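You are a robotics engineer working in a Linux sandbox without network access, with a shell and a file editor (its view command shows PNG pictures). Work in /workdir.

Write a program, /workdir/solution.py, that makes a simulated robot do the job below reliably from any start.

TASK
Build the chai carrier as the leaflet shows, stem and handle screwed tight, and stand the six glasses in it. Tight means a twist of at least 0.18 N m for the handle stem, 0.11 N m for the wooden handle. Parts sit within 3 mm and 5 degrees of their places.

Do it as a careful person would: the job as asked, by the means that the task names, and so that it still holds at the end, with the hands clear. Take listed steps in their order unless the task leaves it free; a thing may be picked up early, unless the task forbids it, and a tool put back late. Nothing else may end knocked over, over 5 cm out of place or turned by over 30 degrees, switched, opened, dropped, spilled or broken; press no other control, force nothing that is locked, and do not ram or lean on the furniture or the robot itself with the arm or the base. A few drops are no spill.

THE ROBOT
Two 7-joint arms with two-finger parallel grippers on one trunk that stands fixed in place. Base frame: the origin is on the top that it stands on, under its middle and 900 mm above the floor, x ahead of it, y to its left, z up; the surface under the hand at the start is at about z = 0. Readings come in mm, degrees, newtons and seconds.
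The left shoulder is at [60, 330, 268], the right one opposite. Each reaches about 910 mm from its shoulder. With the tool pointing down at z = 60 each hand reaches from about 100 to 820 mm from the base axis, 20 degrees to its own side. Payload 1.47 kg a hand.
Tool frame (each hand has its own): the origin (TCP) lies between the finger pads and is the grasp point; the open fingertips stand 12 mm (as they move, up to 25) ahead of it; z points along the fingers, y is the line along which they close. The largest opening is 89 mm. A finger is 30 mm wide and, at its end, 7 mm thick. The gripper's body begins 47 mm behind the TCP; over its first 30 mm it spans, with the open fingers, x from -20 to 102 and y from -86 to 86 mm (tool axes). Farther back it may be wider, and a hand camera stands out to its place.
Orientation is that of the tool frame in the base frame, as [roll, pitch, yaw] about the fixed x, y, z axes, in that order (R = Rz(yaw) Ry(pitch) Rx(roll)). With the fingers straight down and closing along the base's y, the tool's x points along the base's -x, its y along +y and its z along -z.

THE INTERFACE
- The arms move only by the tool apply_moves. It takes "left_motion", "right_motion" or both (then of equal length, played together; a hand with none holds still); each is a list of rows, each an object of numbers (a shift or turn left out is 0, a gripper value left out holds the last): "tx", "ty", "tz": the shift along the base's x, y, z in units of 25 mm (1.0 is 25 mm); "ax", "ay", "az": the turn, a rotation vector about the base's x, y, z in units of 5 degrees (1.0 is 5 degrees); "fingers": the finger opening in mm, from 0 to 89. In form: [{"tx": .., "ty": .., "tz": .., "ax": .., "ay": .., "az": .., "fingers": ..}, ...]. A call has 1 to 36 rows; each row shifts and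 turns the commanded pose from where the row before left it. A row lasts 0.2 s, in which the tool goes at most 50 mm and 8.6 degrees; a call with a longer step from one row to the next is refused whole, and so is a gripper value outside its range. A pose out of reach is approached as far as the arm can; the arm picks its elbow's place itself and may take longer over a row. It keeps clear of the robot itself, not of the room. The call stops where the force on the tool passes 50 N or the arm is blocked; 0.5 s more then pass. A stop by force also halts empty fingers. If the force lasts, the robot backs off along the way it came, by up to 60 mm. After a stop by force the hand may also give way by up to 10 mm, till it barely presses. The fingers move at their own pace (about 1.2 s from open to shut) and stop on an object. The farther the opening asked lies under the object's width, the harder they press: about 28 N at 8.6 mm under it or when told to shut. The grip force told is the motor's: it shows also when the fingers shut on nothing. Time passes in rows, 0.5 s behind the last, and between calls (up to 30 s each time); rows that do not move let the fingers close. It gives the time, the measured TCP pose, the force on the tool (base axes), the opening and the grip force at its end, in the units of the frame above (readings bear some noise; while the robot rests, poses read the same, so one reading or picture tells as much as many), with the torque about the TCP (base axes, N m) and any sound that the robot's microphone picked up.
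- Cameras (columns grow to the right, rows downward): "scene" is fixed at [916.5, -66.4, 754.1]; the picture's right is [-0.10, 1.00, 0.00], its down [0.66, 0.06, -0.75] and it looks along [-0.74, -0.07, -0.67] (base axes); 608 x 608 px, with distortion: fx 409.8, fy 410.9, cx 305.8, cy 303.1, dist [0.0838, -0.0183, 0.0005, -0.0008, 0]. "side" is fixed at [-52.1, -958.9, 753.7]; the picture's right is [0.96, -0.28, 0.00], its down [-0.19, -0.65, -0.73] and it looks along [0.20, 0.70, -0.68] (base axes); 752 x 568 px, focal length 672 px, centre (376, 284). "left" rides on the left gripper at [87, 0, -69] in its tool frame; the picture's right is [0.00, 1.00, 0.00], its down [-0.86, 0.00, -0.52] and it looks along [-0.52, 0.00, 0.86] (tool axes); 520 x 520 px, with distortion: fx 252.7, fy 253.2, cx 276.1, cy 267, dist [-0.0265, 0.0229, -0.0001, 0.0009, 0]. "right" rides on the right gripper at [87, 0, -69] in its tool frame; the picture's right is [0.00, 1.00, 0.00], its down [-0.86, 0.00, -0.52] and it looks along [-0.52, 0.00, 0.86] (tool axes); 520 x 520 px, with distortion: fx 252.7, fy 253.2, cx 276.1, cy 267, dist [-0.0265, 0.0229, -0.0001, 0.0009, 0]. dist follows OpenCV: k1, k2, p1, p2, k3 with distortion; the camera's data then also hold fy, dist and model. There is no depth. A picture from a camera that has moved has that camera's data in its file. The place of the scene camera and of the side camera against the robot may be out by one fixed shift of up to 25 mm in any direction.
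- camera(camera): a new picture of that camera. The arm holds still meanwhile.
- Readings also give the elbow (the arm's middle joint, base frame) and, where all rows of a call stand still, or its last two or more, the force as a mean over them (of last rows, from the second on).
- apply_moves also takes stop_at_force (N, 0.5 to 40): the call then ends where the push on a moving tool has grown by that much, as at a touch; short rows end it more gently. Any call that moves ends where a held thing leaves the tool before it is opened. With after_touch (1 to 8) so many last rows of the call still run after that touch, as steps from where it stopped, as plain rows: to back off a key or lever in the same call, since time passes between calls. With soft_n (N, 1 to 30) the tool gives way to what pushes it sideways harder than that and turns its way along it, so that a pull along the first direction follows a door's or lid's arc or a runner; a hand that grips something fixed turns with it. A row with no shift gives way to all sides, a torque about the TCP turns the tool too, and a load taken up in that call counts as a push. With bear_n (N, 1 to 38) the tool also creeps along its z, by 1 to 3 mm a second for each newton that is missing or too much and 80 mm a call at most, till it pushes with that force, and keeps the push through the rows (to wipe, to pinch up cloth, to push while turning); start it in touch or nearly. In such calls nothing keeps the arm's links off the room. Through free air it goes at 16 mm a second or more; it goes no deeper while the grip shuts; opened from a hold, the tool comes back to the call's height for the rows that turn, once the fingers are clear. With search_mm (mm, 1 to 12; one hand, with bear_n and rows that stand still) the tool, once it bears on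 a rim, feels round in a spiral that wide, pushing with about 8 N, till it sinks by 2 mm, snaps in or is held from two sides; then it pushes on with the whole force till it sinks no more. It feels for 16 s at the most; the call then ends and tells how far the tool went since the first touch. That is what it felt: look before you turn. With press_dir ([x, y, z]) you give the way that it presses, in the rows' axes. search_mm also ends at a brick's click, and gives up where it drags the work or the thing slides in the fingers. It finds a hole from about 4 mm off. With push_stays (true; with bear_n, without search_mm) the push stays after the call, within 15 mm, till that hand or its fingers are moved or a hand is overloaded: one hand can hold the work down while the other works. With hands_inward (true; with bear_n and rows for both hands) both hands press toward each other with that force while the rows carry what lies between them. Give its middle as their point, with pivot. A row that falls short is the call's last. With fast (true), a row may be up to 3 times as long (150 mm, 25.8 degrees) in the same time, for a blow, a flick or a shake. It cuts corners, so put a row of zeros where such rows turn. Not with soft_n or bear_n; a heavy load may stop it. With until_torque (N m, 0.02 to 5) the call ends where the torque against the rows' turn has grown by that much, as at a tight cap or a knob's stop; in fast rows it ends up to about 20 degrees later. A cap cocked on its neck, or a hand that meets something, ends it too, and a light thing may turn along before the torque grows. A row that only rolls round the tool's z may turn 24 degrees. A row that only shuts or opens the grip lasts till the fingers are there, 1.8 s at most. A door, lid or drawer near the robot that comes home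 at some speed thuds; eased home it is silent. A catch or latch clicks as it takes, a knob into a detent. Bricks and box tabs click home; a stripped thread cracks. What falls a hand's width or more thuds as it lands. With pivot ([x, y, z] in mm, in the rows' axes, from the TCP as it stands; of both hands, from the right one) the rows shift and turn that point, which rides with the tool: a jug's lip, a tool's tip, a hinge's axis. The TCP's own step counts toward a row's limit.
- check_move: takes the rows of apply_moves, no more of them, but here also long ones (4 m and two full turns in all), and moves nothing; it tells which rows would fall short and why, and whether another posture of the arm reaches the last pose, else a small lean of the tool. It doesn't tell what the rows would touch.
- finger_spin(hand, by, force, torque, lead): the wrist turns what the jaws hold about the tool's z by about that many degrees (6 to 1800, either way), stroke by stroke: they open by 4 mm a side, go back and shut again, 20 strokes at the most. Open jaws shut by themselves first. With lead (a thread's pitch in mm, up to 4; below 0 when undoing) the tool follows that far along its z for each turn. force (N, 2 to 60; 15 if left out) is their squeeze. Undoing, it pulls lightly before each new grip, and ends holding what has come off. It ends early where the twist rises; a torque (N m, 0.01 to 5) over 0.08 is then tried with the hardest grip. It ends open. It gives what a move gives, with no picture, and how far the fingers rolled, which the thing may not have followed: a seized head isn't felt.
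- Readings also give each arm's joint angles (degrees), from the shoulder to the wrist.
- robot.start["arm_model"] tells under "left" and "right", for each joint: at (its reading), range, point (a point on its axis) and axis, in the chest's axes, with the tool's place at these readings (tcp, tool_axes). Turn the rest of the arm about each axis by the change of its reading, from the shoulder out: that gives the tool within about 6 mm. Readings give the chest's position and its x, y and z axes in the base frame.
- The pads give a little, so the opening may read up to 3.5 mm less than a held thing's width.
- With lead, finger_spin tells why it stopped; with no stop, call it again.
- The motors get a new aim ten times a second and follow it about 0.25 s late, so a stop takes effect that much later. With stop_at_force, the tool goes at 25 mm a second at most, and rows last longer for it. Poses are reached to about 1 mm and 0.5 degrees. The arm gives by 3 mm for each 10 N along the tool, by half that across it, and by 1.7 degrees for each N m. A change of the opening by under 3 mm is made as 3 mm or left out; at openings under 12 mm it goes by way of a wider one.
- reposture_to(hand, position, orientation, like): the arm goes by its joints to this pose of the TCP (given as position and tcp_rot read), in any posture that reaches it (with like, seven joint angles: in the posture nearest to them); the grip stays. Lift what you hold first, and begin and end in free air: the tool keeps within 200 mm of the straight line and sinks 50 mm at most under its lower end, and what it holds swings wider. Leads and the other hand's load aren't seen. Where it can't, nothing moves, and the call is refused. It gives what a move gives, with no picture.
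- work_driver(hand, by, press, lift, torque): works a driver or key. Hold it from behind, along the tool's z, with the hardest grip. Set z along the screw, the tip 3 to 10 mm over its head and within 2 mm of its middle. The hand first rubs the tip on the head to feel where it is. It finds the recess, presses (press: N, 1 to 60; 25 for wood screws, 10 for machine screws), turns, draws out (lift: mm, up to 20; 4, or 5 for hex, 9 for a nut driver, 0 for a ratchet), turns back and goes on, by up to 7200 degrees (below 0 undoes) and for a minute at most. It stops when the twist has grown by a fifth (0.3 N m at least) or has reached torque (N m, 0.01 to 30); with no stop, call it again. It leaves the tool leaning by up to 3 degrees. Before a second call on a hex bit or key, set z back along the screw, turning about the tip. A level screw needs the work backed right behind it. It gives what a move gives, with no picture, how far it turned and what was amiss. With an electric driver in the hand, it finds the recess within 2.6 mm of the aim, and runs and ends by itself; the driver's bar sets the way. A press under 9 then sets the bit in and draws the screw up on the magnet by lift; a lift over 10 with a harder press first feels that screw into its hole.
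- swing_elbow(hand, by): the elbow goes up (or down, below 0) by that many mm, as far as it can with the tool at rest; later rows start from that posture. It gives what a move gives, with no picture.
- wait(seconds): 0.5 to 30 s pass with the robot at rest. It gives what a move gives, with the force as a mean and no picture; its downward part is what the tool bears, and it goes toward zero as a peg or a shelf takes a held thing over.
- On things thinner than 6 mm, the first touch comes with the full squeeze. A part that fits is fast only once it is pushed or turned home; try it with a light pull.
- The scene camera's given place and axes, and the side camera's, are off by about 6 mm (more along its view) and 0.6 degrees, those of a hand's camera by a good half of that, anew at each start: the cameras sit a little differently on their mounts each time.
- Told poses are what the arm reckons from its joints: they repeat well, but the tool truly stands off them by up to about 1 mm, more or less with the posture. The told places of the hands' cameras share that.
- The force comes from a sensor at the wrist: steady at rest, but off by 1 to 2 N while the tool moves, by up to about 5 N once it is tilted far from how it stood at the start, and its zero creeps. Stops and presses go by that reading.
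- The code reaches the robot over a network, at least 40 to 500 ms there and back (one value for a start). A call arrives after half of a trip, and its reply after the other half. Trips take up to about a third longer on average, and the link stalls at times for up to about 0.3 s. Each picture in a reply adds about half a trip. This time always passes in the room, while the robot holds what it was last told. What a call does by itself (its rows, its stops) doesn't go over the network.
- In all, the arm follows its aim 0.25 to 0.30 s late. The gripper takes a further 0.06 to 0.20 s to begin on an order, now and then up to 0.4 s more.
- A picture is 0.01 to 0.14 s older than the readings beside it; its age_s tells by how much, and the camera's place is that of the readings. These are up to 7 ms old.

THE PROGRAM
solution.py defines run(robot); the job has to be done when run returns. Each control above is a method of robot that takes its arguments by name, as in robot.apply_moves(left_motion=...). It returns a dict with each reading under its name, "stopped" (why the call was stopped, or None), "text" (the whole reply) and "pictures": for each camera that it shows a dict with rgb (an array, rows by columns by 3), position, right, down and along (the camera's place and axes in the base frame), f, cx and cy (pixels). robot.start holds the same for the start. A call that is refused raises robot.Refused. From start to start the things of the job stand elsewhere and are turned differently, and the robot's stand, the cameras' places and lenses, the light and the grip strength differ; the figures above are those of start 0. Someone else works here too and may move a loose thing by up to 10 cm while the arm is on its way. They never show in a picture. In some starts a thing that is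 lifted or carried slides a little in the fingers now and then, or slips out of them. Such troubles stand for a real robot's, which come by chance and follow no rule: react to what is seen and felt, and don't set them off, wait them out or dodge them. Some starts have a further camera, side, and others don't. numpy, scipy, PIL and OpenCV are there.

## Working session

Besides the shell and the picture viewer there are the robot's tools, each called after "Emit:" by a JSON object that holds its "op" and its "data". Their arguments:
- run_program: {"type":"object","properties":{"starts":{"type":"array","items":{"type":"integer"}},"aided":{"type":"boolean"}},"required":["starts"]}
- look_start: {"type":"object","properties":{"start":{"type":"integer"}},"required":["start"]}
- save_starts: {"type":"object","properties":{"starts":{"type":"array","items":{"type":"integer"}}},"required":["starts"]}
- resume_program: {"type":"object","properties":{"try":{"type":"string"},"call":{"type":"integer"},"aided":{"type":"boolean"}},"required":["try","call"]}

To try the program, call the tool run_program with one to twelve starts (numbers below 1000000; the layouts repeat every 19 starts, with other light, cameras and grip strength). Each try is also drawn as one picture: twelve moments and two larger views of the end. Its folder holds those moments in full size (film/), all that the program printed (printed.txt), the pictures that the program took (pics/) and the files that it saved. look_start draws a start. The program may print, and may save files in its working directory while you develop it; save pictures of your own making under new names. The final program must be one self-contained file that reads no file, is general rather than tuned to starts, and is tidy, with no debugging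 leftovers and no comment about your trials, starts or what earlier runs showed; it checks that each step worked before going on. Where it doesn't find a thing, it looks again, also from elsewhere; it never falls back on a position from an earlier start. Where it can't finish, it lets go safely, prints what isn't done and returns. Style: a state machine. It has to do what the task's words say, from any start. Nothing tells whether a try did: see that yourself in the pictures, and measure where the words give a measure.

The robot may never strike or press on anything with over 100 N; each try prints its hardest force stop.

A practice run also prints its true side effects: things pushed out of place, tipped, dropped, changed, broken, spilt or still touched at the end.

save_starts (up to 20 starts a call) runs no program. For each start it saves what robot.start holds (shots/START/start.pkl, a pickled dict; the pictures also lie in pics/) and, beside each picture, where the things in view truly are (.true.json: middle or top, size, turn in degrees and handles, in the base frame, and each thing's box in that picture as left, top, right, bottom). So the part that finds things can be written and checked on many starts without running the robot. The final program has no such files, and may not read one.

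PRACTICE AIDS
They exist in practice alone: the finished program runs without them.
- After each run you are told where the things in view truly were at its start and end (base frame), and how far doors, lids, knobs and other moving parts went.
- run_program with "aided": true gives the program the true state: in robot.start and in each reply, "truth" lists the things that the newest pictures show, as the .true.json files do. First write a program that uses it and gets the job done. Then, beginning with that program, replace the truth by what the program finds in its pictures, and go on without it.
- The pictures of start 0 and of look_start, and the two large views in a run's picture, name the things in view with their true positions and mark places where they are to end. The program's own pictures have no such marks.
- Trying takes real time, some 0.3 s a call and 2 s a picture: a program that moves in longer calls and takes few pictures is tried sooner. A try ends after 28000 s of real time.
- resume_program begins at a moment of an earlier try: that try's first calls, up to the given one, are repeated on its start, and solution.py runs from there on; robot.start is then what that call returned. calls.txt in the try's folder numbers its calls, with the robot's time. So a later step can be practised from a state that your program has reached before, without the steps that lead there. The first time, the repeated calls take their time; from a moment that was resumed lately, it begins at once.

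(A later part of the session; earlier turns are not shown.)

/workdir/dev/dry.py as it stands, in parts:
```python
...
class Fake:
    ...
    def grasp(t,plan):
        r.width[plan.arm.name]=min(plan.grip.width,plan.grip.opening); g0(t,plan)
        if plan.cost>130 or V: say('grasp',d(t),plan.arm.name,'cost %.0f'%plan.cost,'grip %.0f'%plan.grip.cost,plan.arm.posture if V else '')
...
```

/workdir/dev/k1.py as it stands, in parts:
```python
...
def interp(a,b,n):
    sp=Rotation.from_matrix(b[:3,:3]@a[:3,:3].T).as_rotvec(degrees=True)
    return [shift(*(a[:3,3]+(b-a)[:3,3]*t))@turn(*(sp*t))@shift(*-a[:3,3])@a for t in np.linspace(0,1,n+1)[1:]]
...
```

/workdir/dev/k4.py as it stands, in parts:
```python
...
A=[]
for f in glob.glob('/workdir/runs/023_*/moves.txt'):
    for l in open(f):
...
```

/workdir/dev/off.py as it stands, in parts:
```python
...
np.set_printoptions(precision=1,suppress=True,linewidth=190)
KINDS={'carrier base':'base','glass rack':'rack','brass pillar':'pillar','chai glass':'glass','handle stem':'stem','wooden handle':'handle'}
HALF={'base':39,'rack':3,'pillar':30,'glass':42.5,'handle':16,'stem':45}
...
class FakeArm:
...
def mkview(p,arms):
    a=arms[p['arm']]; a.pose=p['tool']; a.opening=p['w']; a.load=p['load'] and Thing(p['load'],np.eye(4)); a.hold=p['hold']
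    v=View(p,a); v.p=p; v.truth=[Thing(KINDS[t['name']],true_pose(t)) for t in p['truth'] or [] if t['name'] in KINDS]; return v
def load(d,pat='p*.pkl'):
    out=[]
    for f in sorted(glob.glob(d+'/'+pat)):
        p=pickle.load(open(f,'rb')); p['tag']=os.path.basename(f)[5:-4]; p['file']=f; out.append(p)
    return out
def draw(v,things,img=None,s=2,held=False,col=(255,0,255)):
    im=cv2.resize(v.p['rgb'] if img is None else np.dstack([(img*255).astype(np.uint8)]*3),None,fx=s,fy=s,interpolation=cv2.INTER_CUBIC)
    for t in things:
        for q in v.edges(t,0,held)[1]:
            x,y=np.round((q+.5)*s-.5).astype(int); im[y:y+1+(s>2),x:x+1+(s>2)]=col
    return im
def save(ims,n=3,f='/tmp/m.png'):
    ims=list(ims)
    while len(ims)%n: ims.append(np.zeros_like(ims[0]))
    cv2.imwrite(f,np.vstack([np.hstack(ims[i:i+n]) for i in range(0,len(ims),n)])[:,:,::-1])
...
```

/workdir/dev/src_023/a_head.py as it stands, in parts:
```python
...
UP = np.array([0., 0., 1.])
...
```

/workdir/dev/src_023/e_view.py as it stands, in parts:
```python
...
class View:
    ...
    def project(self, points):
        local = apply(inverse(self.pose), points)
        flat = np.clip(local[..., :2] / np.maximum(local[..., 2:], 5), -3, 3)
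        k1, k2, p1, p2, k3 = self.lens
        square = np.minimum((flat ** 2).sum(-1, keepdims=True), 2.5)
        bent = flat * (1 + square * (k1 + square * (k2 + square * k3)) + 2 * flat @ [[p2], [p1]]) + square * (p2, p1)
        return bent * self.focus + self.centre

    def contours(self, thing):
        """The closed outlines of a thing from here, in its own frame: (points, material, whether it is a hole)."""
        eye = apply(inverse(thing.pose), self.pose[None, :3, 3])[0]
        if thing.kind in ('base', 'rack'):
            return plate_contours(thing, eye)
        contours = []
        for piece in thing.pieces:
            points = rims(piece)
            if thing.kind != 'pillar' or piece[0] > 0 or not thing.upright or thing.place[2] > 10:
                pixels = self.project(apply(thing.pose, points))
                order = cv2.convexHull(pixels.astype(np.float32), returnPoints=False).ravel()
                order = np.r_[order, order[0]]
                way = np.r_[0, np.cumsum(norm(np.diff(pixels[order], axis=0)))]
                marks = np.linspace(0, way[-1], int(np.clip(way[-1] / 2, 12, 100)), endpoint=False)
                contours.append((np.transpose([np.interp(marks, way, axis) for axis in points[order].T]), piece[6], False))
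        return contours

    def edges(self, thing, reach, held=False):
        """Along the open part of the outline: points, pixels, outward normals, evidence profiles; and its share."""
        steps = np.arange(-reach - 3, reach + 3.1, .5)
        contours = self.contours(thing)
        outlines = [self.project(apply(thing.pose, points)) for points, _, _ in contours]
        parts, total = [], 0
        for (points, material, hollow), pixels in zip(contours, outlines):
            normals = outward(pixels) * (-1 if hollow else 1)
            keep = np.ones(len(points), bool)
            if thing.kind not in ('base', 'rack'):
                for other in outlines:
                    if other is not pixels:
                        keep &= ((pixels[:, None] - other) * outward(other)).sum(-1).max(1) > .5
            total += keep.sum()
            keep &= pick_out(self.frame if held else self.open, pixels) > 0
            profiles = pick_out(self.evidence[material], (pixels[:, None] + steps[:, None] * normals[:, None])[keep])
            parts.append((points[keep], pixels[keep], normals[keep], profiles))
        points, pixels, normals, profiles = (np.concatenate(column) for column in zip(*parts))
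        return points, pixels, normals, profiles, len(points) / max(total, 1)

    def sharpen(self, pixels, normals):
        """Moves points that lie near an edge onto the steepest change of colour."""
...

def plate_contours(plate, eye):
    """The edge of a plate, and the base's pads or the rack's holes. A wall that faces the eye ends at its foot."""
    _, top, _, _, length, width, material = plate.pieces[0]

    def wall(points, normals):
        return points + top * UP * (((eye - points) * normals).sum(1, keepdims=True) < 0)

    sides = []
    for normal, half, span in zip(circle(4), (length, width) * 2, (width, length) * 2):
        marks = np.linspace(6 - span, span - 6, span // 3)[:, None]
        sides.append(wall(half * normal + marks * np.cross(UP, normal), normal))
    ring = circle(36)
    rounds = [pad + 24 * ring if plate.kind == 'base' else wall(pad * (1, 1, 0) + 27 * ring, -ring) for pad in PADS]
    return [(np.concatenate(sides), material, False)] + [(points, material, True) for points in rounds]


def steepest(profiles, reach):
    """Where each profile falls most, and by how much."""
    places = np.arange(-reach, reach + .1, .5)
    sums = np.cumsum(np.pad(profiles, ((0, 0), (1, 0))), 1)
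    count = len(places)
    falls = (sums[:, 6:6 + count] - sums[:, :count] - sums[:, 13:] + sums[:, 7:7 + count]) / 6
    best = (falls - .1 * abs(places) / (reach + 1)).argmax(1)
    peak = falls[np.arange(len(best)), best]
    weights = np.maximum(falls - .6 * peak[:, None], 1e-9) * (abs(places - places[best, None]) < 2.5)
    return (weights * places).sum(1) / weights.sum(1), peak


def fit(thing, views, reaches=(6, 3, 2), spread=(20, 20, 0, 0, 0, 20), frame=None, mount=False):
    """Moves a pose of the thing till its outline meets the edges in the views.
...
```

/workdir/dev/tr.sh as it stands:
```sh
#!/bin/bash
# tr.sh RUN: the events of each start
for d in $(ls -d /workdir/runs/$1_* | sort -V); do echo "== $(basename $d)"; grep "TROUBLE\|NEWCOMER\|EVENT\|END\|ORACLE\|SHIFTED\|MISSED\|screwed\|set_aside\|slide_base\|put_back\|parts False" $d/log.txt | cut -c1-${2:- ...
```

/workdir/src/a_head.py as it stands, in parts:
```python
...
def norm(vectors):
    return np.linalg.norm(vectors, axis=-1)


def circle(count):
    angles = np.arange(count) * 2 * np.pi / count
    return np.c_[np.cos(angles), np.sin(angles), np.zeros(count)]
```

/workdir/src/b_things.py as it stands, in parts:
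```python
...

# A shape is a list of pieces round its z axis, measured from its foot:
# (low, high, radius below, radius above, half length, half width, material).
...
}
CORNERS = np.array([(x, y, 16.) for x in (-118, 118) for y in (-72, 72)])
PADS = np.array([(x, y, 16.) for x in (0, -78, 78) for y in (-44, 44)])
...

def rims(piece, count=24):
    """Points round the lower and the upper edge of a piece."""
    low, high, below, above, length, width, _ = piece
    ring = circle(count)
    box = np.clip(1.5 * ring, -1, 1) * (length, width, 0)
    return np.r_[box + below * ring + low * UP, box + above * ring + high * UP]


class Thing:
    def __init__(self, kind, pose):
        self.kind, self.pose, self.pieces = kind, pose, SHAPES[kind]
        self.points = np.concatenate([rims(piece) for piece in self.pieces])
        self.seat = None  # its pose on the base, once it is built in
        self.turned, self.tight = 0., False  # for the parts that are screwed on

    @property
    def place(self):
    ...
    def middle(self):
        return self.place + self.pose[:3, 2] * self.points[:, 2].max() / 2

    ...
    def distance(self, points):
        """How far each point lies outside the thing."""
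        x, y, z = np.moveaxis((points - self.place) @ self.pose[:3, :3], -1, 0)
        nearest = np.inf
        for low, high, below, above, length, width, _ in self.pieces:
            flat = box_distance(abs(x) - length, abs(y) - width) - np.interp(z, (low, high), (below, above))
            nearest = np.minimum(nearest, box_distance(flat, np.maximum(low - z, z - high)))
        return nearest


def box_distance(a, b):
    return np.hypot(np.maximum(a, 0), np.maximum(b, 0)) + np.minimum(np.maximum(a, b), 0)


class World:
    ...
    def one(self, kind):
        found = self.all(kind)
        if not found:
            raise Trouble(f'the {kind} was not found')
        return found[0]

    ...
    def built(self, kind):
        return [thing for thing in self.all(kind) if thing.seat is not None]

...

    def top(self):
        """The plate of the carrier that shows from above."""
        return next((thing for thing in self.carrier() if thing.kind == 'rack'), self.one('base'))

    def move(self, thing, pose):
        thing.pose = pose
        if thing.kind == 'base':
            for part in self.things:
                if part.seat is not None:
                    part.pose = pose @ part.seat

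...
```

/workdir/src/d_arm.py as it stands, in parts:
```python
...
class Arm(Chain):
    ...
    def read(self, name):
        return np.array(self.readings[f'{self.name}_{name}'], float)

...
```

```bash
cd /workdir && grep -h lowered runs/023_*/log.txt | awk '{print $3}' | sort -n | uniq -c | tr '\n' ' '; python - <<'E'
def sub(f,a,b,n=1):
    s=open(f).read(); assert s.count(a)>=1,(f,a); open(f,'w').write(s.replace(a,b) if n==0 else s.replace(a,b,n))
def between(f,a,b,new):
    s=open(f).read(); i=s.index(a); j=s.index(b,i); open(f,'w').write(s[:i]+new+s[j:])
T='src/b_things.py'
between(T,"# A shape is a list","CORNERS =",'''# A piece is a rectangle round the z axis, widened by a radius that changes with the height above the thing's foot.
Piece = namedtuple('Piece', 'heights radii material length width', defaults=(None, 0, 0))
SHAPES = {
    'base': [Piece((0, 16), (0, 0), 'teak', 130, 84), Piece((16, 78), (4, 4), 'brass')],
    'rack': [Piece((0, 6), (0, 0), 'pine', 130, 84)],
    'deck': [Piece((56, 62), (0, 0), 'pine', 130, 84)],  # the rack on its pillars, measured from the base's foot
    'pillar': [Piece((10, 50), (7, 7), 'brass'), Piece((50, 60), (4, 4), 'brass'), Piece((0, 10), (4, 4), 'brass')],
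    'stem': [Piece((0, 4), (13.5, 13.5), 'brass'), Piece((4, 58), (8.5, 8.5), 'brass'),
             Piece((58, 78), (12, 12), 'brass'), Piece((78, 90), (3.5, 3.5), 'brass')],
    'handle': [Piece((14, 15.5, 19, 27, 30.5, 32), (.5, 3.5, 5, 5, 3.5, .5), 'teak', 35, 5),
               Piece((0, 14), (12, 12), 'brass')],
    'glass': [Piece((0, 85), (20, 29), 'glass')],
    'rest': [Piece((0, 20), (0, 0), length=50, width=98)],
    'board': [Piece((0, 16), (0, 0), length=32, width=25)],
    'zone': [Piece((0, 100), (75, 75))],
    'column': [Piece((0, 14), (63, 63)), Piece((14, 270), (46, 46))],
    'mast': [Piece((0, 70), (46, 46)), Piece((70, 112), (0, 0), length=62, width=26), Piece((112, 800), (22, 22))],
}
''')
between(T,"def rims(","class Thing",'''def rims(piece, count=24):
    """Points round a piece at each of its heights."""
    ring = circle(count)
    corners = np.clip(ring * (1.5 + 2 * max(piece.radii)), -1, 1) * (piece.length, piece.width, 0)
    return np.concatenate([corners + radius * ring + height * UP for height, radius in zip(piece.heights, piece.radii)])


''')
between(T,"        for low, high, below, above, length, width, _ in self.pieces:","        return nearest",'''        for heights, radii, _, length, width in self.pieces:
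            flat = box_distance(abs(x) - length, abs(y) - width) - np.interp(z, heights, radii)
            nearest = np.minimum(nearest, box_distance(flat, np.maximum(heights[0] - z, z - heights[-1])))
''')
between(T,"    def top(self)","    def move(self",'''    def top(self):
        """The plate of the carrier that shows from above."""
        return Thing('deck' if self.built('rack') else 'base', self.one('base').pose)

''')
sub(T,"CORNERS =","PLATES = 'base', 'rack', 'deck'\nCORNERS =")
V='src/e_view.py'
sub(V,"thing.kind in ('base', 'rack')","thing.kind in PLATES",0)
sub(V,"thing.kind not in ('base', 'rack')","thing.kind not in PLATES",0)
sub(V,"piece[0] > 0","piece.heights[0] > 0")
sub(V,"                contours.append((np.transpose([np.interp(marks, way, axis) for axis in points[order].T]), piece[6], False))","""                outline = np.transpose([np.interp(marks, way, axis) for axis in points[order].T])
                contours.append((outline, piece.material, False))""")
between(V,"def plate_contours","def steepest",'''def plate_contours(plate, eye):
    """The edge of a plate, and the base's pads, the rack's holes or the pillars' tips on the deck."""
    (low, high), _, material, length, width = plate.pieces[0]

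    def wall(points, normals, low=low, high=high):
        """A wall that faces the eye ends at its foot, any other at its top."""
        return points * (1, 1, 0) + UP * np.where(((eye - points) * normals).sum(1, keepdims=True) < 0, high, low)

    sides = []
    for normal, half, span in zip(circle(4), (length, width) * 2, (width, length) * 2):
        marks = np.linspace(6 - span, span - 6, span // 3)[:, None]
        sides.append(wall(half * normal + marks * np.cross(UP, normal), normal))
    edge = [(np.concatenate(sides), material, False)]
    if plate.kind == 'deck':
        ring = circle(16)
        return edge + [(wall(corner + 4 * ring, ring, high, high + 4), 'brass', False) for corner in CORNERS]
    ring = circle(36)
    return edge + [(pad + 24 * ring if plate.kind == 'base' else wall(pad + 27 * ring, -ring), material, True)
                   for pad in PADS]


''')
E
cat > /tmp/p.py <<'E'
exec(open('/workdir/dev/off.py').read())
arms={n:FakeArm(n) for n in('left','right')}; ims=[]
for f in sys.argv[1:]:
    p=pickle.load(open(glob.glob('/workdir/runs/'+f+'*.pkl')[0],'rb')); a=arms[p['arm']]; a.mount=p['mount']
    v=mkview(p,arms); p['rgb']=(255*(p['rgb']/255.)**.6).astype(np.uint8)
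    t=[t for t in v.truth if t.kind=='handle'][0]; s=fit(t,[v],(5,3,2,2)); print(f,(s.pose-t.pose)[:3,3],s.score); t.pose=s.pose
    c=(v.project(t.middle[None])[0]*4).astype(int)
    for im in (draw(v,[t],s=4),draw(v,[t],img=v.evidence['teak'],s=4)): ims.append(np.pad(im,((300,300),(300,300),(0,0)))[c[1]+50:c[1]+550,c[0]+50:c[0]+550])
save(ims,4)
E
python /tmp/p.py 023_start4/p052 023_start4/p054 023_start1/p053 023_start8/p052
```

```text
      1 -0.4       4 -0.3       3 -0.2       6 -0.1       4 -0.0       4 0.0      12 0.1       7 0.2      11 0.3       6 0.4       4 0.5       6 0.6       3 0.8       3 0.9       1 1.0       2 1.1       1 1.2       1 1.6       1 1.9       2 2.1       1 8.4 023_start4/p052 [-0.4  1.2  0. ] 0.6829710297615662
023_start4/p054 [-1.1 -0.5  0. ] 0.7142931689746835
023_start1/p053 [ 0.2 -2.2  0. ] 0.5294574444406898
023_start8/p052 [1.1 0.8 0. ] 0.6705763282618281
```

View /tmp/m.png

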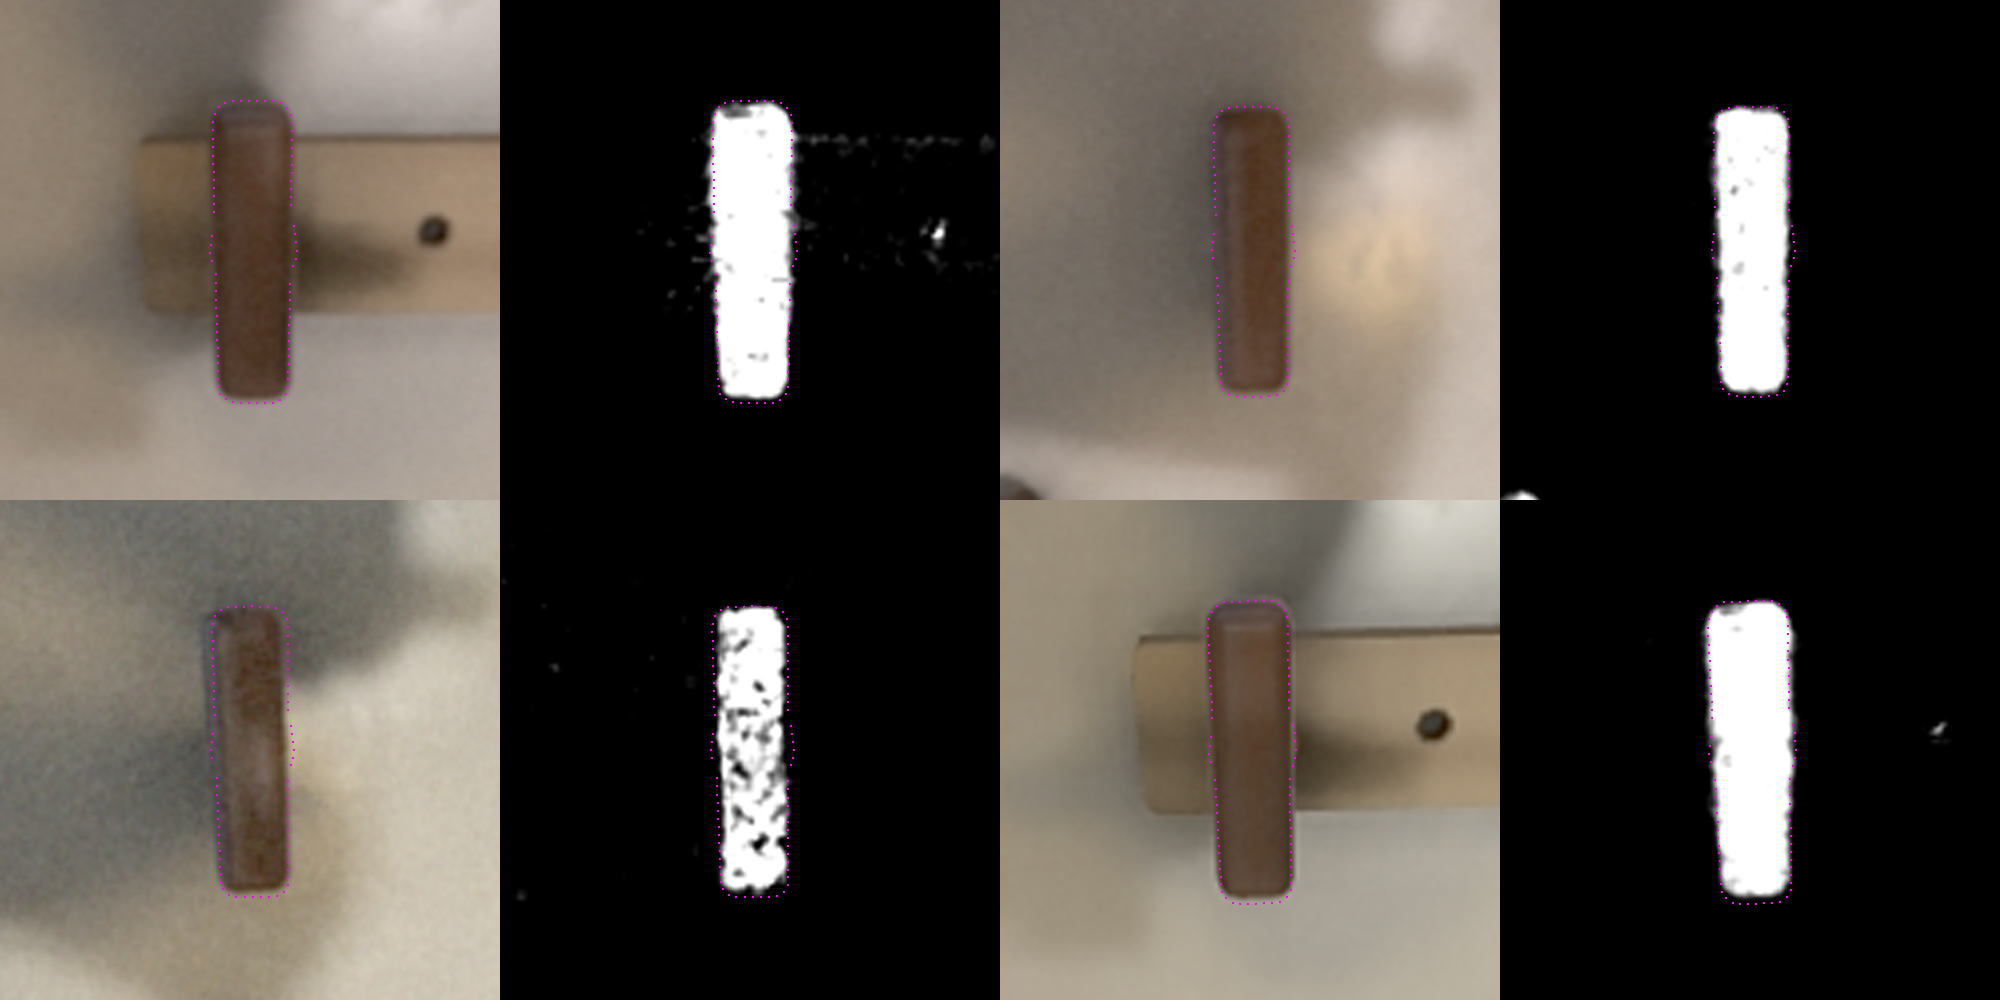

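```bash
cd /workdir && export OMP_NUM_THREADS=1 OPENBLAS_NUM_THREADS=1; cat > /tmp/p.py <<'E'
exec(open('/workdir/dev/off.py').read())
VS=[]
for d in sorted(glob.glob('/workdir/runs/023_*')):
    for p in load(d,'p*grasp.pkl'):
        h=[t for t in p['truth'] if t['name']=='wooden handle']
        if not h or norm((p['tool'][:3,3]-h[0]['centre'])[:2])>15: continue
        arms={n:FakeArm(n) for n in('left','right')}; arms[p['arm']].mount=p['mount']; VS.append(mkview(p,arms))
print(len(VS))
for rr in (4,5,6,8):
  for L in (39,39.5,40):
    a=np.radians([0,30,60,90]); zs=np.r_[14+rr-rr*np.cos(a),(32-rr+rr*np.cos(a))[::-1]]; rs=np.r_[rr*np.sin(a),rr*np.sin(a)[::-1]]+.2
    SHAPES['handle'][0]=Piece(zs,rs,'teak',L-rr-.2,10-rr-.2); E=[]; O=[]
    for v in VS:
        t=[t for t in v.truth if t.kind=='handle'][0]; t=Thing('handle',t.pose); s=fit(t,[v],(5,3,2,2)); E.append((s.pose-t.pose)[:3,3]@v.p['tool'][:3,:3]); t.pose=s.pose
        pts,pix,nor,prof,_=v.edges(t,2); off,f=steepest(prof,2); m=v.sharpen(pix+off[:,None]*nor,nor); r=((m-pix)*nor).sum(1)
        O.append([np.median(r[k]) for k in (nor[:,1]<-.9,nor[:,1]>.9,abs(nor[:,0])>.9,abs(abs(nor[:,0])-.7)<.2)])
    E=np.array(E); print(rr,L,'err mean',E.mean(0)[:2],'sd',E.std(0)[:2],'offsets',np.nanmean(O,0).round(2)*10)
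E
python /tmp/p.py 2>&1 | grep -v Warn
```

```text
21
4 39 err mean [-0.3  0.2] sd [0.9 0.7] offsets [-1.6 -2.2  0.8 -4.3]
4 39.5 err mean [-0.6  0.2] sd [0.9 0.7] offsets [-3.8 -8.2  0.5 -7.4]
4 40 err mean [-1.2  0.2] sd [0.9 0.7] offsets [ -3.  -16.7   0.2 -12. ]
5 39 err mean [-0.4  0.2] sd [0.9 0.6] offsets [1.1 0.6 1.  1.2]
5 39.5 err mean [-0.5  0.2] sd [0.9 0.6] offsets [-2.9 -4.1  1.2 -2.6]
5 40 err mean [-0.8  0.2] sd [0.9 0.7] offsets [ -4.5 -10.8   1.   -5.5]
6 39 err mean [-0.4  0.2] sd [1.  0.6] offsets [3.7 3.7 1.2 5.6]
6 39.5 err mean [-0.5  0.2] sd [0.9 0.6] offsets [-0.3 -0.9  1.4  3. ]
6 40 err mean [-0.7  0.2] sd [0.9 0.6] offsets [-3.8 -6.1  1.3 -0.2]
8 39 err mean [0.1 0.3] sd [1.2 0.6] offsets [ 3.6 14.6  1.6 14.3]
8 39.5 err mean [-0.3  0.3] sd [1.1 0.6] offsets [ 2.9  7.2  1.7 12.6]
8 40 err mean [-0.6  0.2] sd [1.  0.6] offsets [0.5 1.2 1.8 9.4]
```

```bash
cd /workdir && sed -i "s/Piece((14, 15.5, 19, 27, 30.5, 32), (.5, 3.5, 5, 5, 3.5, .5), 'teak', 35, 5)/Piece((14, 15.6, 19.5, 26.5, 30.4, 32), (.5, 4, 5.5, 5.5, 4, .5), 'teak', 34, 4.5)/" src/b_things.py; grep -h -B3 "left the" runs/02[23]_*/moves.txt | cut -c1-200; dev/tr.sh 023 130 | sed -n '/start7/,$p' | grep -v "ORACLE shows\|set_aside stem"
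```

```text
 130.8 apply_moves right 9 {'stop_at_force': 7} [ 429.4 -419.5   54.7] w 27.5 F [ 0.2 -0.2  0.4] T [0.04, 0.03, 0.0] q [-13.7   2.5   0.1 147.3   0.   30.3  99.7]  
 132.4 apply_moves right 1 {} [ 429.3 -419.5   54.6] w 14.1 F [ 0.2 -0.2  0.3] T [0.03, 0.02, 0.0] q [-13.7   2.4   0.1 147.3   0.   30.3  99.7]  
 133.9 apply_moves right 4 {} [ 429.7 -419.6   74.8] w 14.1 F [ 0.3 -0.1 -0.8] T [0.02, 0.04, -0.01] q [-13.7  -0.8   0.  146.7   0.   34.1  99.7]  
 135.5 apply_moves right 4 {} [ 429.7 -419.6  178.9] w 0.0 F [ 0.4 -0.3  0.3] T [0.05, 0.07, 0.0] q [-13.6 -13.6   0.1 139.7   0.   53.8  99.8] stopped in row 4 (right hand): the held thing left the t
--
 731.0 apply_moves right 9 {'stop_at_force': 7} [405.6 235.2  76.3] w 68.8 F [ 0.3 -0.2  0.2] T [0.02, 0.07, 0.0] q [ 61.9  49.5   2.1  69.6 -18.4  64.2 -74.2]  
 733.1 apply_moves right 1 {} [405.6 235.3  76.5] w 56.0 F [ 0.4 -0.2  0.1] T [0.03, 0.08, 0.0] q [ 61.9  49.4   2.1  69.6 -18.4  64.2 -74.2]  
 734.6 apply_moves right 4 {} [405.9 234.7  96.9] w 56.0 F [-0.4 -0.4 -1.2] T [0.05, -0.05, 0.02] q [ 61.8  47.9   2.3  69.  -18.2  66.3 -74.7]  
 736.2 apply_moves right 5 {} [405.3 235.  213.7] w 48.0 F [ 0.1 -0.3 -0.2] T [0.03, 0.03, 0.0] q [ 61.9  44.1   3.5  56.4 -17.4  82.2 -78.8] stopped in row 5 (right hand): the held thing left the too
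== 023_start7
 296.8   inspect SHIFTED [-0.2  0.  75.9] w 24.4 true-est(tool) [ 1.4 -0.9 -1.5] tilt 0 
 385.7   screwed stem turned 1608 yaw 105 -> -63 T [0.02, 0.03, 0.26] z 145.9
 661.4   screwed handle turned 1433 yaw 0 -> 7 T [0.0, -0.02, 0.14] z 169.9
 669.6 END troubles 0 real 1147 cpu 31
   refusals: 0
== 023_start8
 425.8   screwed stem turned 1448 yaw 135 -> 127 T [-0.03, 0.0, 0.25] z 132.8
 643.1   inspect SHIFTED [-0.1  0.  27.3] w 24.0 true-est(tool) [ 2.6 -0.6  3.2] tilt 0 MISSED
 643.1   ORACLE inspect False [ 0.6 -2.6  0.8]
 747.4   screwed handle turned 1434 yaw 0 -> 6 T [-0.06, -0.05, 0.16] z 172.3
 758.5 END troubles 0 real 1223 cpu 26
   refusals: 0
== 023_start9
  67.3 slide_base [ 294.2 -250.6    0. ]
 135.5   EVENT apply_moves stopped in row 4 (right hand): the held thing left the tool; the commanded pose is now the measured one
 135.5 TROUBLE in fit_pillar : stopped in row 4 (right hand): the held thing left the tool; the commanded pose is now the measured
 474.7   screwed stem turned 1449 yaw 90 -> 81 T [0.1, 0.06, 0.32] z 132.6
 594.5 set_aside glass[131. 160.  42.]
 650.2 TROUBLE in grasp : the right hand cannot get there
 736.2   EVENT apply_moves stopped in row 5 (right hand): the held thing left the tool; the commanded pose is now the measured one
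 736.2 TROUBLE in stand_glass : stopped in row 5 (right hand): the held thing left the tool; the commanded pose is now the measure
 736.2 END troubles 3 real 1045 cpu 39
   refusals: 5
== 023_start10
 366.9   screwed stem turned 1466 yaw 75 -> 49 T [-0.1, -0.03, 0.26] z 138.0
 373.9 TROUBLE in grasp : the robot refuses every way for the right arm
 377.9 TROUBLE in survey : the robot refuses every way for the right arm
 381.6 TROUBLE in survey : the robot refuses every way for the right arm
 385.4 TROUBLE in survey : the robot refuses every way for the right arm
 389.1 TROUBLE in survey : the robot refuses every way for the right arm
 391.4 END troubles 5 real 617 cpu 19
   refusals: 26
== 023_start11
 212.5 TROUBLE in grasp : the right hand cannot get there
 268.6 TROUBLE in grasp : the left hand cannot get there
 317.7 TROUBLE in grasp : the left hand cannot get there
 365.9 TROUBLE in grasp : the left hand cannot get there
 413.2 TROUBLE in grasp : the left hand cannot get there
 416.9 END troubles 5 real 506 cpu 44
   refusals: 2
```

```bash
cd /workdir; ls; wc -l src/*.py dev/*.py; cat build.sh; cat src/a_head.py src/b_things.py
```

```text
build.sh
dev
pics
runs
shots
solution.py
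src
start0
tools_truth.py
    66 src/a_head.py
   150 src/b_things.py
    98 src/c_body.py
   262 src/d_arm.py
   206 src/e_view.py
   158 src/f_plan.py
   196 src/g_eyes.py
   202 src/h_hands.py
   217 src/i_job.py
    54 dev/base.py
    53 dev/body.py
    17 dev/cam.py
    96 dev/dry.py
    15 dev/e1.py
    25 dev/e10.py
    13 dev/e11.py
    35 dev/e12.py
    36 dev/e13.py
    31 dev/e14.py
    26 dev/e15.py
    29 dev/e2.py
    27 dev/e3.py
    15 dev/e4.py
    33 dev/e5.py
    28 dev/e6.py
    29 dev/e7.py
     5 dev/e8.py
    12 dev/e9.py
    13 dev/f2.py
    15 dev/f3.py
    43 dev/feas.py
    60 dev/fit0.py
    22 dev/k1.py
    20 dev/k2.py
     8 dev/k3.py
    28 dev/k4.py
    44 dev/kin.py
    27 dev/layouts.py
    30 dev/meas.py
     9 dev/meas2.py
    43 dev/off.py
   210 dev/old_job.py
    26 dev/ov.py
     8 dev/sheet.py
     5 dev/show.py
    12 dev/v1.py
    10 dev/v10.py
    36 dev/v2.py
    12 dev/v3.py
    30 dev/v4.py
    13 dev/v5.py
    18 dev/v6.py
    25 dev/v7.py
    10 dev/v8.py
    11 dev/v9.py
    23 dev/why.py
    80 dev/x_log.py
    28 dev/x_oracle.py
    12 dev/x_res.py
    11 dev/x_time.py
    52 dev/x_truth.py
  3128 total
#!/bin/bash
# build.sh [extra dev files]: concatenates the parts into solution.py
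cd /workdir; cat src/*.py "$@" > solution.py; python -m pyflakes solution.py 2>/dev/null; wc -l solution.py
"""Builds the chai carrier: pillars, rack, stem, six glasses, wooden handle.

Lengths are in mm, angles in degrees, poses are 4 x 4 matrices in the base frame.
"""
from collections import namedtuple
from contextlib import suppress

import cv2
import numpy as np
from scipy.ndimage import gaussian_filter, map_coordinates
from scipy.sparse.csgraph import dijkstra
from scipy.spatial.transform import Rotation

UP = np.array([0., 0., 1.])


class Trouble(Exception):
    """A step did not work out; the state machine looks again and goes on."""


class Refusal(Trouble):
    """A move could not be begun."""


# ---------------------------------------------------------------- poses

def shift(x=0., y=0., z=0.):
    pose = np.eye(4)
    pose[:3, 3] = x, y, z
    return pose


def turn(x=0., y=0., z=0.):
    """The pose of a rotation vector."""
    pose = np.eye(4)
    pose[:3, :3] = Rotation.from_rotvec([x, y, z], degrees=True).as_matrix()
    return pose


def tool(yaw, lean=0.):
    """Fingers down; a positive lean raises the camera's side of the hand."""
    return turn(z=yaw) @ turn(y=lean + 180)


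def inverse(pose):
    return np.linalg.inv(pose)


def apply(pose, points):
    """Maps points by one pose, or by each pose of a stack."""
    return points @ np.swapaxes(pose[..., :3, :3], -1, -2) + pose[..., None, :3, 3]


def heading(vector):
    return np.degrees(np.arctan2(vector[1], vector[0]))


def norm(vectors):
    return np.linalg.norm(vectors, axis=-1)


def circle(count):
    angles = np.arange(count) * 2 * np.pi / count
    return np.c_[np.cos(angles), np.sin(angles), np.zeros(count)]


# ---------------------------------------------------------------- the things

# A piece is a rectangle round the z axis, widened by a radius that changes with the height above the thing's foot.
Piece = namedtuple('Piece', 'heights radii material length width', defaults=(None, 0, 0))
SHAPES = {
    'base': [Piece((0, 16), (0, 0), 'teak', 130, 84), Piece((16, 78), (4, 4), 'brass')],
    'rack': [Piece((0, 6), (0, 0), 'pine', 130, 84)],
    'deck': [Piece((56, 62), (0, 0), 'pine', 130, 84)],  # the rack on its pillars, measured from the base's foot
    'pillar': [Piece((10, 50), (7, 7), 'brass'), Piece((50, 60), (4, 4), 'brass'), Piece((0, 10), (4, 4), 'brass')],
    'stem': [Piece((0, 4), (13.5, 13.5), 'brass'), Piece((4, 58), (8.5, 8.5), 'brass'),
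             Piece((58, 78), (12, 12), 'brass'), Piece((78, 90), (3.5, 3.5), 'brass')],
    'handle': [Piece((14, 15.6, 19.5, 26.5, 30.4, 32), (.5, 4, 5.5, 5.5, 4, .5), 'teak', 34, 4.5),
               Piece((0, 14), (12, 12), 'brass')],
    'glass': [Piece((0, 85), (20, 29), 'glass')],
    'rest': [Piece((0, 20), (0, 0), length=50, width=98)],
    'board': [Piece((0, 16), (0, 0), length=32, width=25)],
    'zone': [Piece((0, 100), (75, 75))],
    'column': [Piece((0, 14), (63, 63)), Piece((14, 270), (46, 46))],
    'mast': [Piece((0, 70), (46, 46)), Piece((70, 112), (0, 0), length=62, width=26), Piece((112, 800), (22, 22))],
}
PLATES = 'base', 'rack', 'deck'
CORNERS = np.array([(x, y, 16.) for x in (-118, 118) for y in (-72, 72)])
PADS = np.array([(x, y, 16.) for x in (0, -78, 78) for y in (-44, 44)])
# Where the feet of the parts belong on the base, in the leaflet's order.
SEATS = {'pillar': CORNERS - 10 * UP, 'rack': [56 * UP], 'stem': [62 * UP], 'glass': PADS, 'handle': [140 * UP]}
TWISTS = {'stem': .18, 'handle': .11}  # N m that count as tight
BOARD = 16  # the top of the board that the pillars and the handle come on
LYING = {'pillar': (7, 30, 0), 'stem': (12.8, 45, 1.2), 'glass': (24.4, 42.5, -6)}  # height and place of the middle, dip


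def lying(kind, place, direction):
    """The pose of a round thing that lies with its middle over the place, its axis this way and its x axis upward."""
    height, middle, dip = LYING[kind]
    return shift(place[0], place[1], height) @ turn(z=direction + 180) @ turn(y=-90 - dip) @ shift(z=-middle)


def rims(piece, count=24):
    """Points round a piece at each of its heights."""
    ring = circle(count)
    corners = np.clip(ring * (1.5 + 2 * max(piece.radii)), -1, 1) * (piece.length, piece.width, 0)
    return np.concatenate([corners + radius * ring + height * UP for height, radius in zip(piece.heights, piece.radii)])


class Thing:
    def __init__(self, kind, pose):
        self.kind, self.pose, self.pieces = kind, pose, SHAPES[kind]
        self.points = np.concatenate([rims(piece) for piece in self.pieces])
        self.seat = None  # its pose on the base, once it is built in
        self.turned, self.tight = 0., False  # for the parts that are screwed on

    @property
    def place(self):
        return self.pose[:3, 3]

    @property
    def middle(self):
        return self.place + self.pose[:3, 2] * self.points[:, 2].max() / 2

    @property
    def upright(self):
        return self.pose[2, 2] > .9

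    def likenesses(self, pose):
        """The poses in which the thing looks as it does in this one."""
        round_about = pose[2, 2] > .9 and self.kind not in ('rack', 'handle')
        return [pose @ turn(z=angle) for angle in range(0, 360, 15 if round_about else 180)]

    def distance(self, points):
        """How far each point lies outside the thing."""
        x, y, z = np.moveaxis((points - self.place) @ self.pose[:3, :3], -1, 0)
        nearest = np.inf
        for heights, radii, _, length, width in self.pieces:
            flat = box_distance(abs(x) - length, abs(y) - width) - np.interp(z, heights, radii)
            nearest = np.minimum(nearest, box_distance(flat, np.maximum(heights[0] - z, z - heights[-1])))
        return nearest


def box_distance(a, b):
    return np.hypot(np.maximum(a, 0), np.maximum(b, 0)) + np.minimum(np.maximum(a, b), 0)


class World:
    """What is known of the table: the things on it, and how far out it is free."""

    AMPLE = 50

    def __init__(self):
        self.things = []
        self.edge = 400.

    def all(self, kind):
        return [thing for thing in self.things if thing.kind == kind]

    def one(self, kind):
        found = self.all(kind)
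        if not found:
            raise Trouble(f'the {kind} was not found')
        return found[0]

    def loose(self, *kinds):
        return [thing for thing in self.things if thing.kind in kinds and thing.seat is None]

    def built(self, kind):
        return [thing for thing in self.all(kind) if thing.seat is not None]

    def open_seats(self, kind):
        """The poses on the base where a part of this kind is still wanted."""
        return [shift(*place) for place in SEATS[kind]
                if all(norm(place - thing.seat[:3, 3]) > 20 for thing in self.built(kind))]

    def due(self):
        """The kind of part that the leaflet asks for next, if any."""
        for kind in SEATS:
            if self.open_seats(kind) or kind in TWISTS and not self.one(kind).tight:
                return kind
        return None

    def carrier(self):
        return [thing for thing in self.things if thing.kind == 'base' or thing.seat is not None]

    def top(self):
        """The plate of the carrier that shows from above."""
        return Thing('deck' if self.built('rack') else 'base', self.one('base').pose)

    def move(self, thing, pose):
        thing.pose = pose
        if thing.kind == 'base':
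            for part in self.things:
                if part.seat is not None:
                    part.pose = pose @ part.seat

    def room(self, centres, radii, ignore=()):
        """The least gap between each set of balls and the things."""
        gaps = np.full(centres.shape[:-1], 2. * self.AMPLE)
        low = centres[..., 2] - radii < 200 + self.AMPLE
        points, nearest = centres[low], gaps[low]
        for thing in self.things:
            if thing not in ignore:
                near = norm(points - thing.place) < norm(thing.points).max() + 2 * self.AMPLE
                nearest[near] = np.minimum(nearest[near], thing.distance(points[near]))
        gaps[low] = nearest
        return np.minimum((gaps - radii).min(-1), self.AMPLE)

    def margin(self, centres, radii):
        """The least gap to the part of the table behind the parts, where the leaflet and other things stand."""
        x, z = centres[..., 0], centres[..., 2]
        gaps = np.minimum(box_distance(self.edge + 45 - x, z - 290), box_distance(self.edge + 20 - x, z - 45))
        return np.minimum((gaps - radii).min(-1), self.AMPLE)
```

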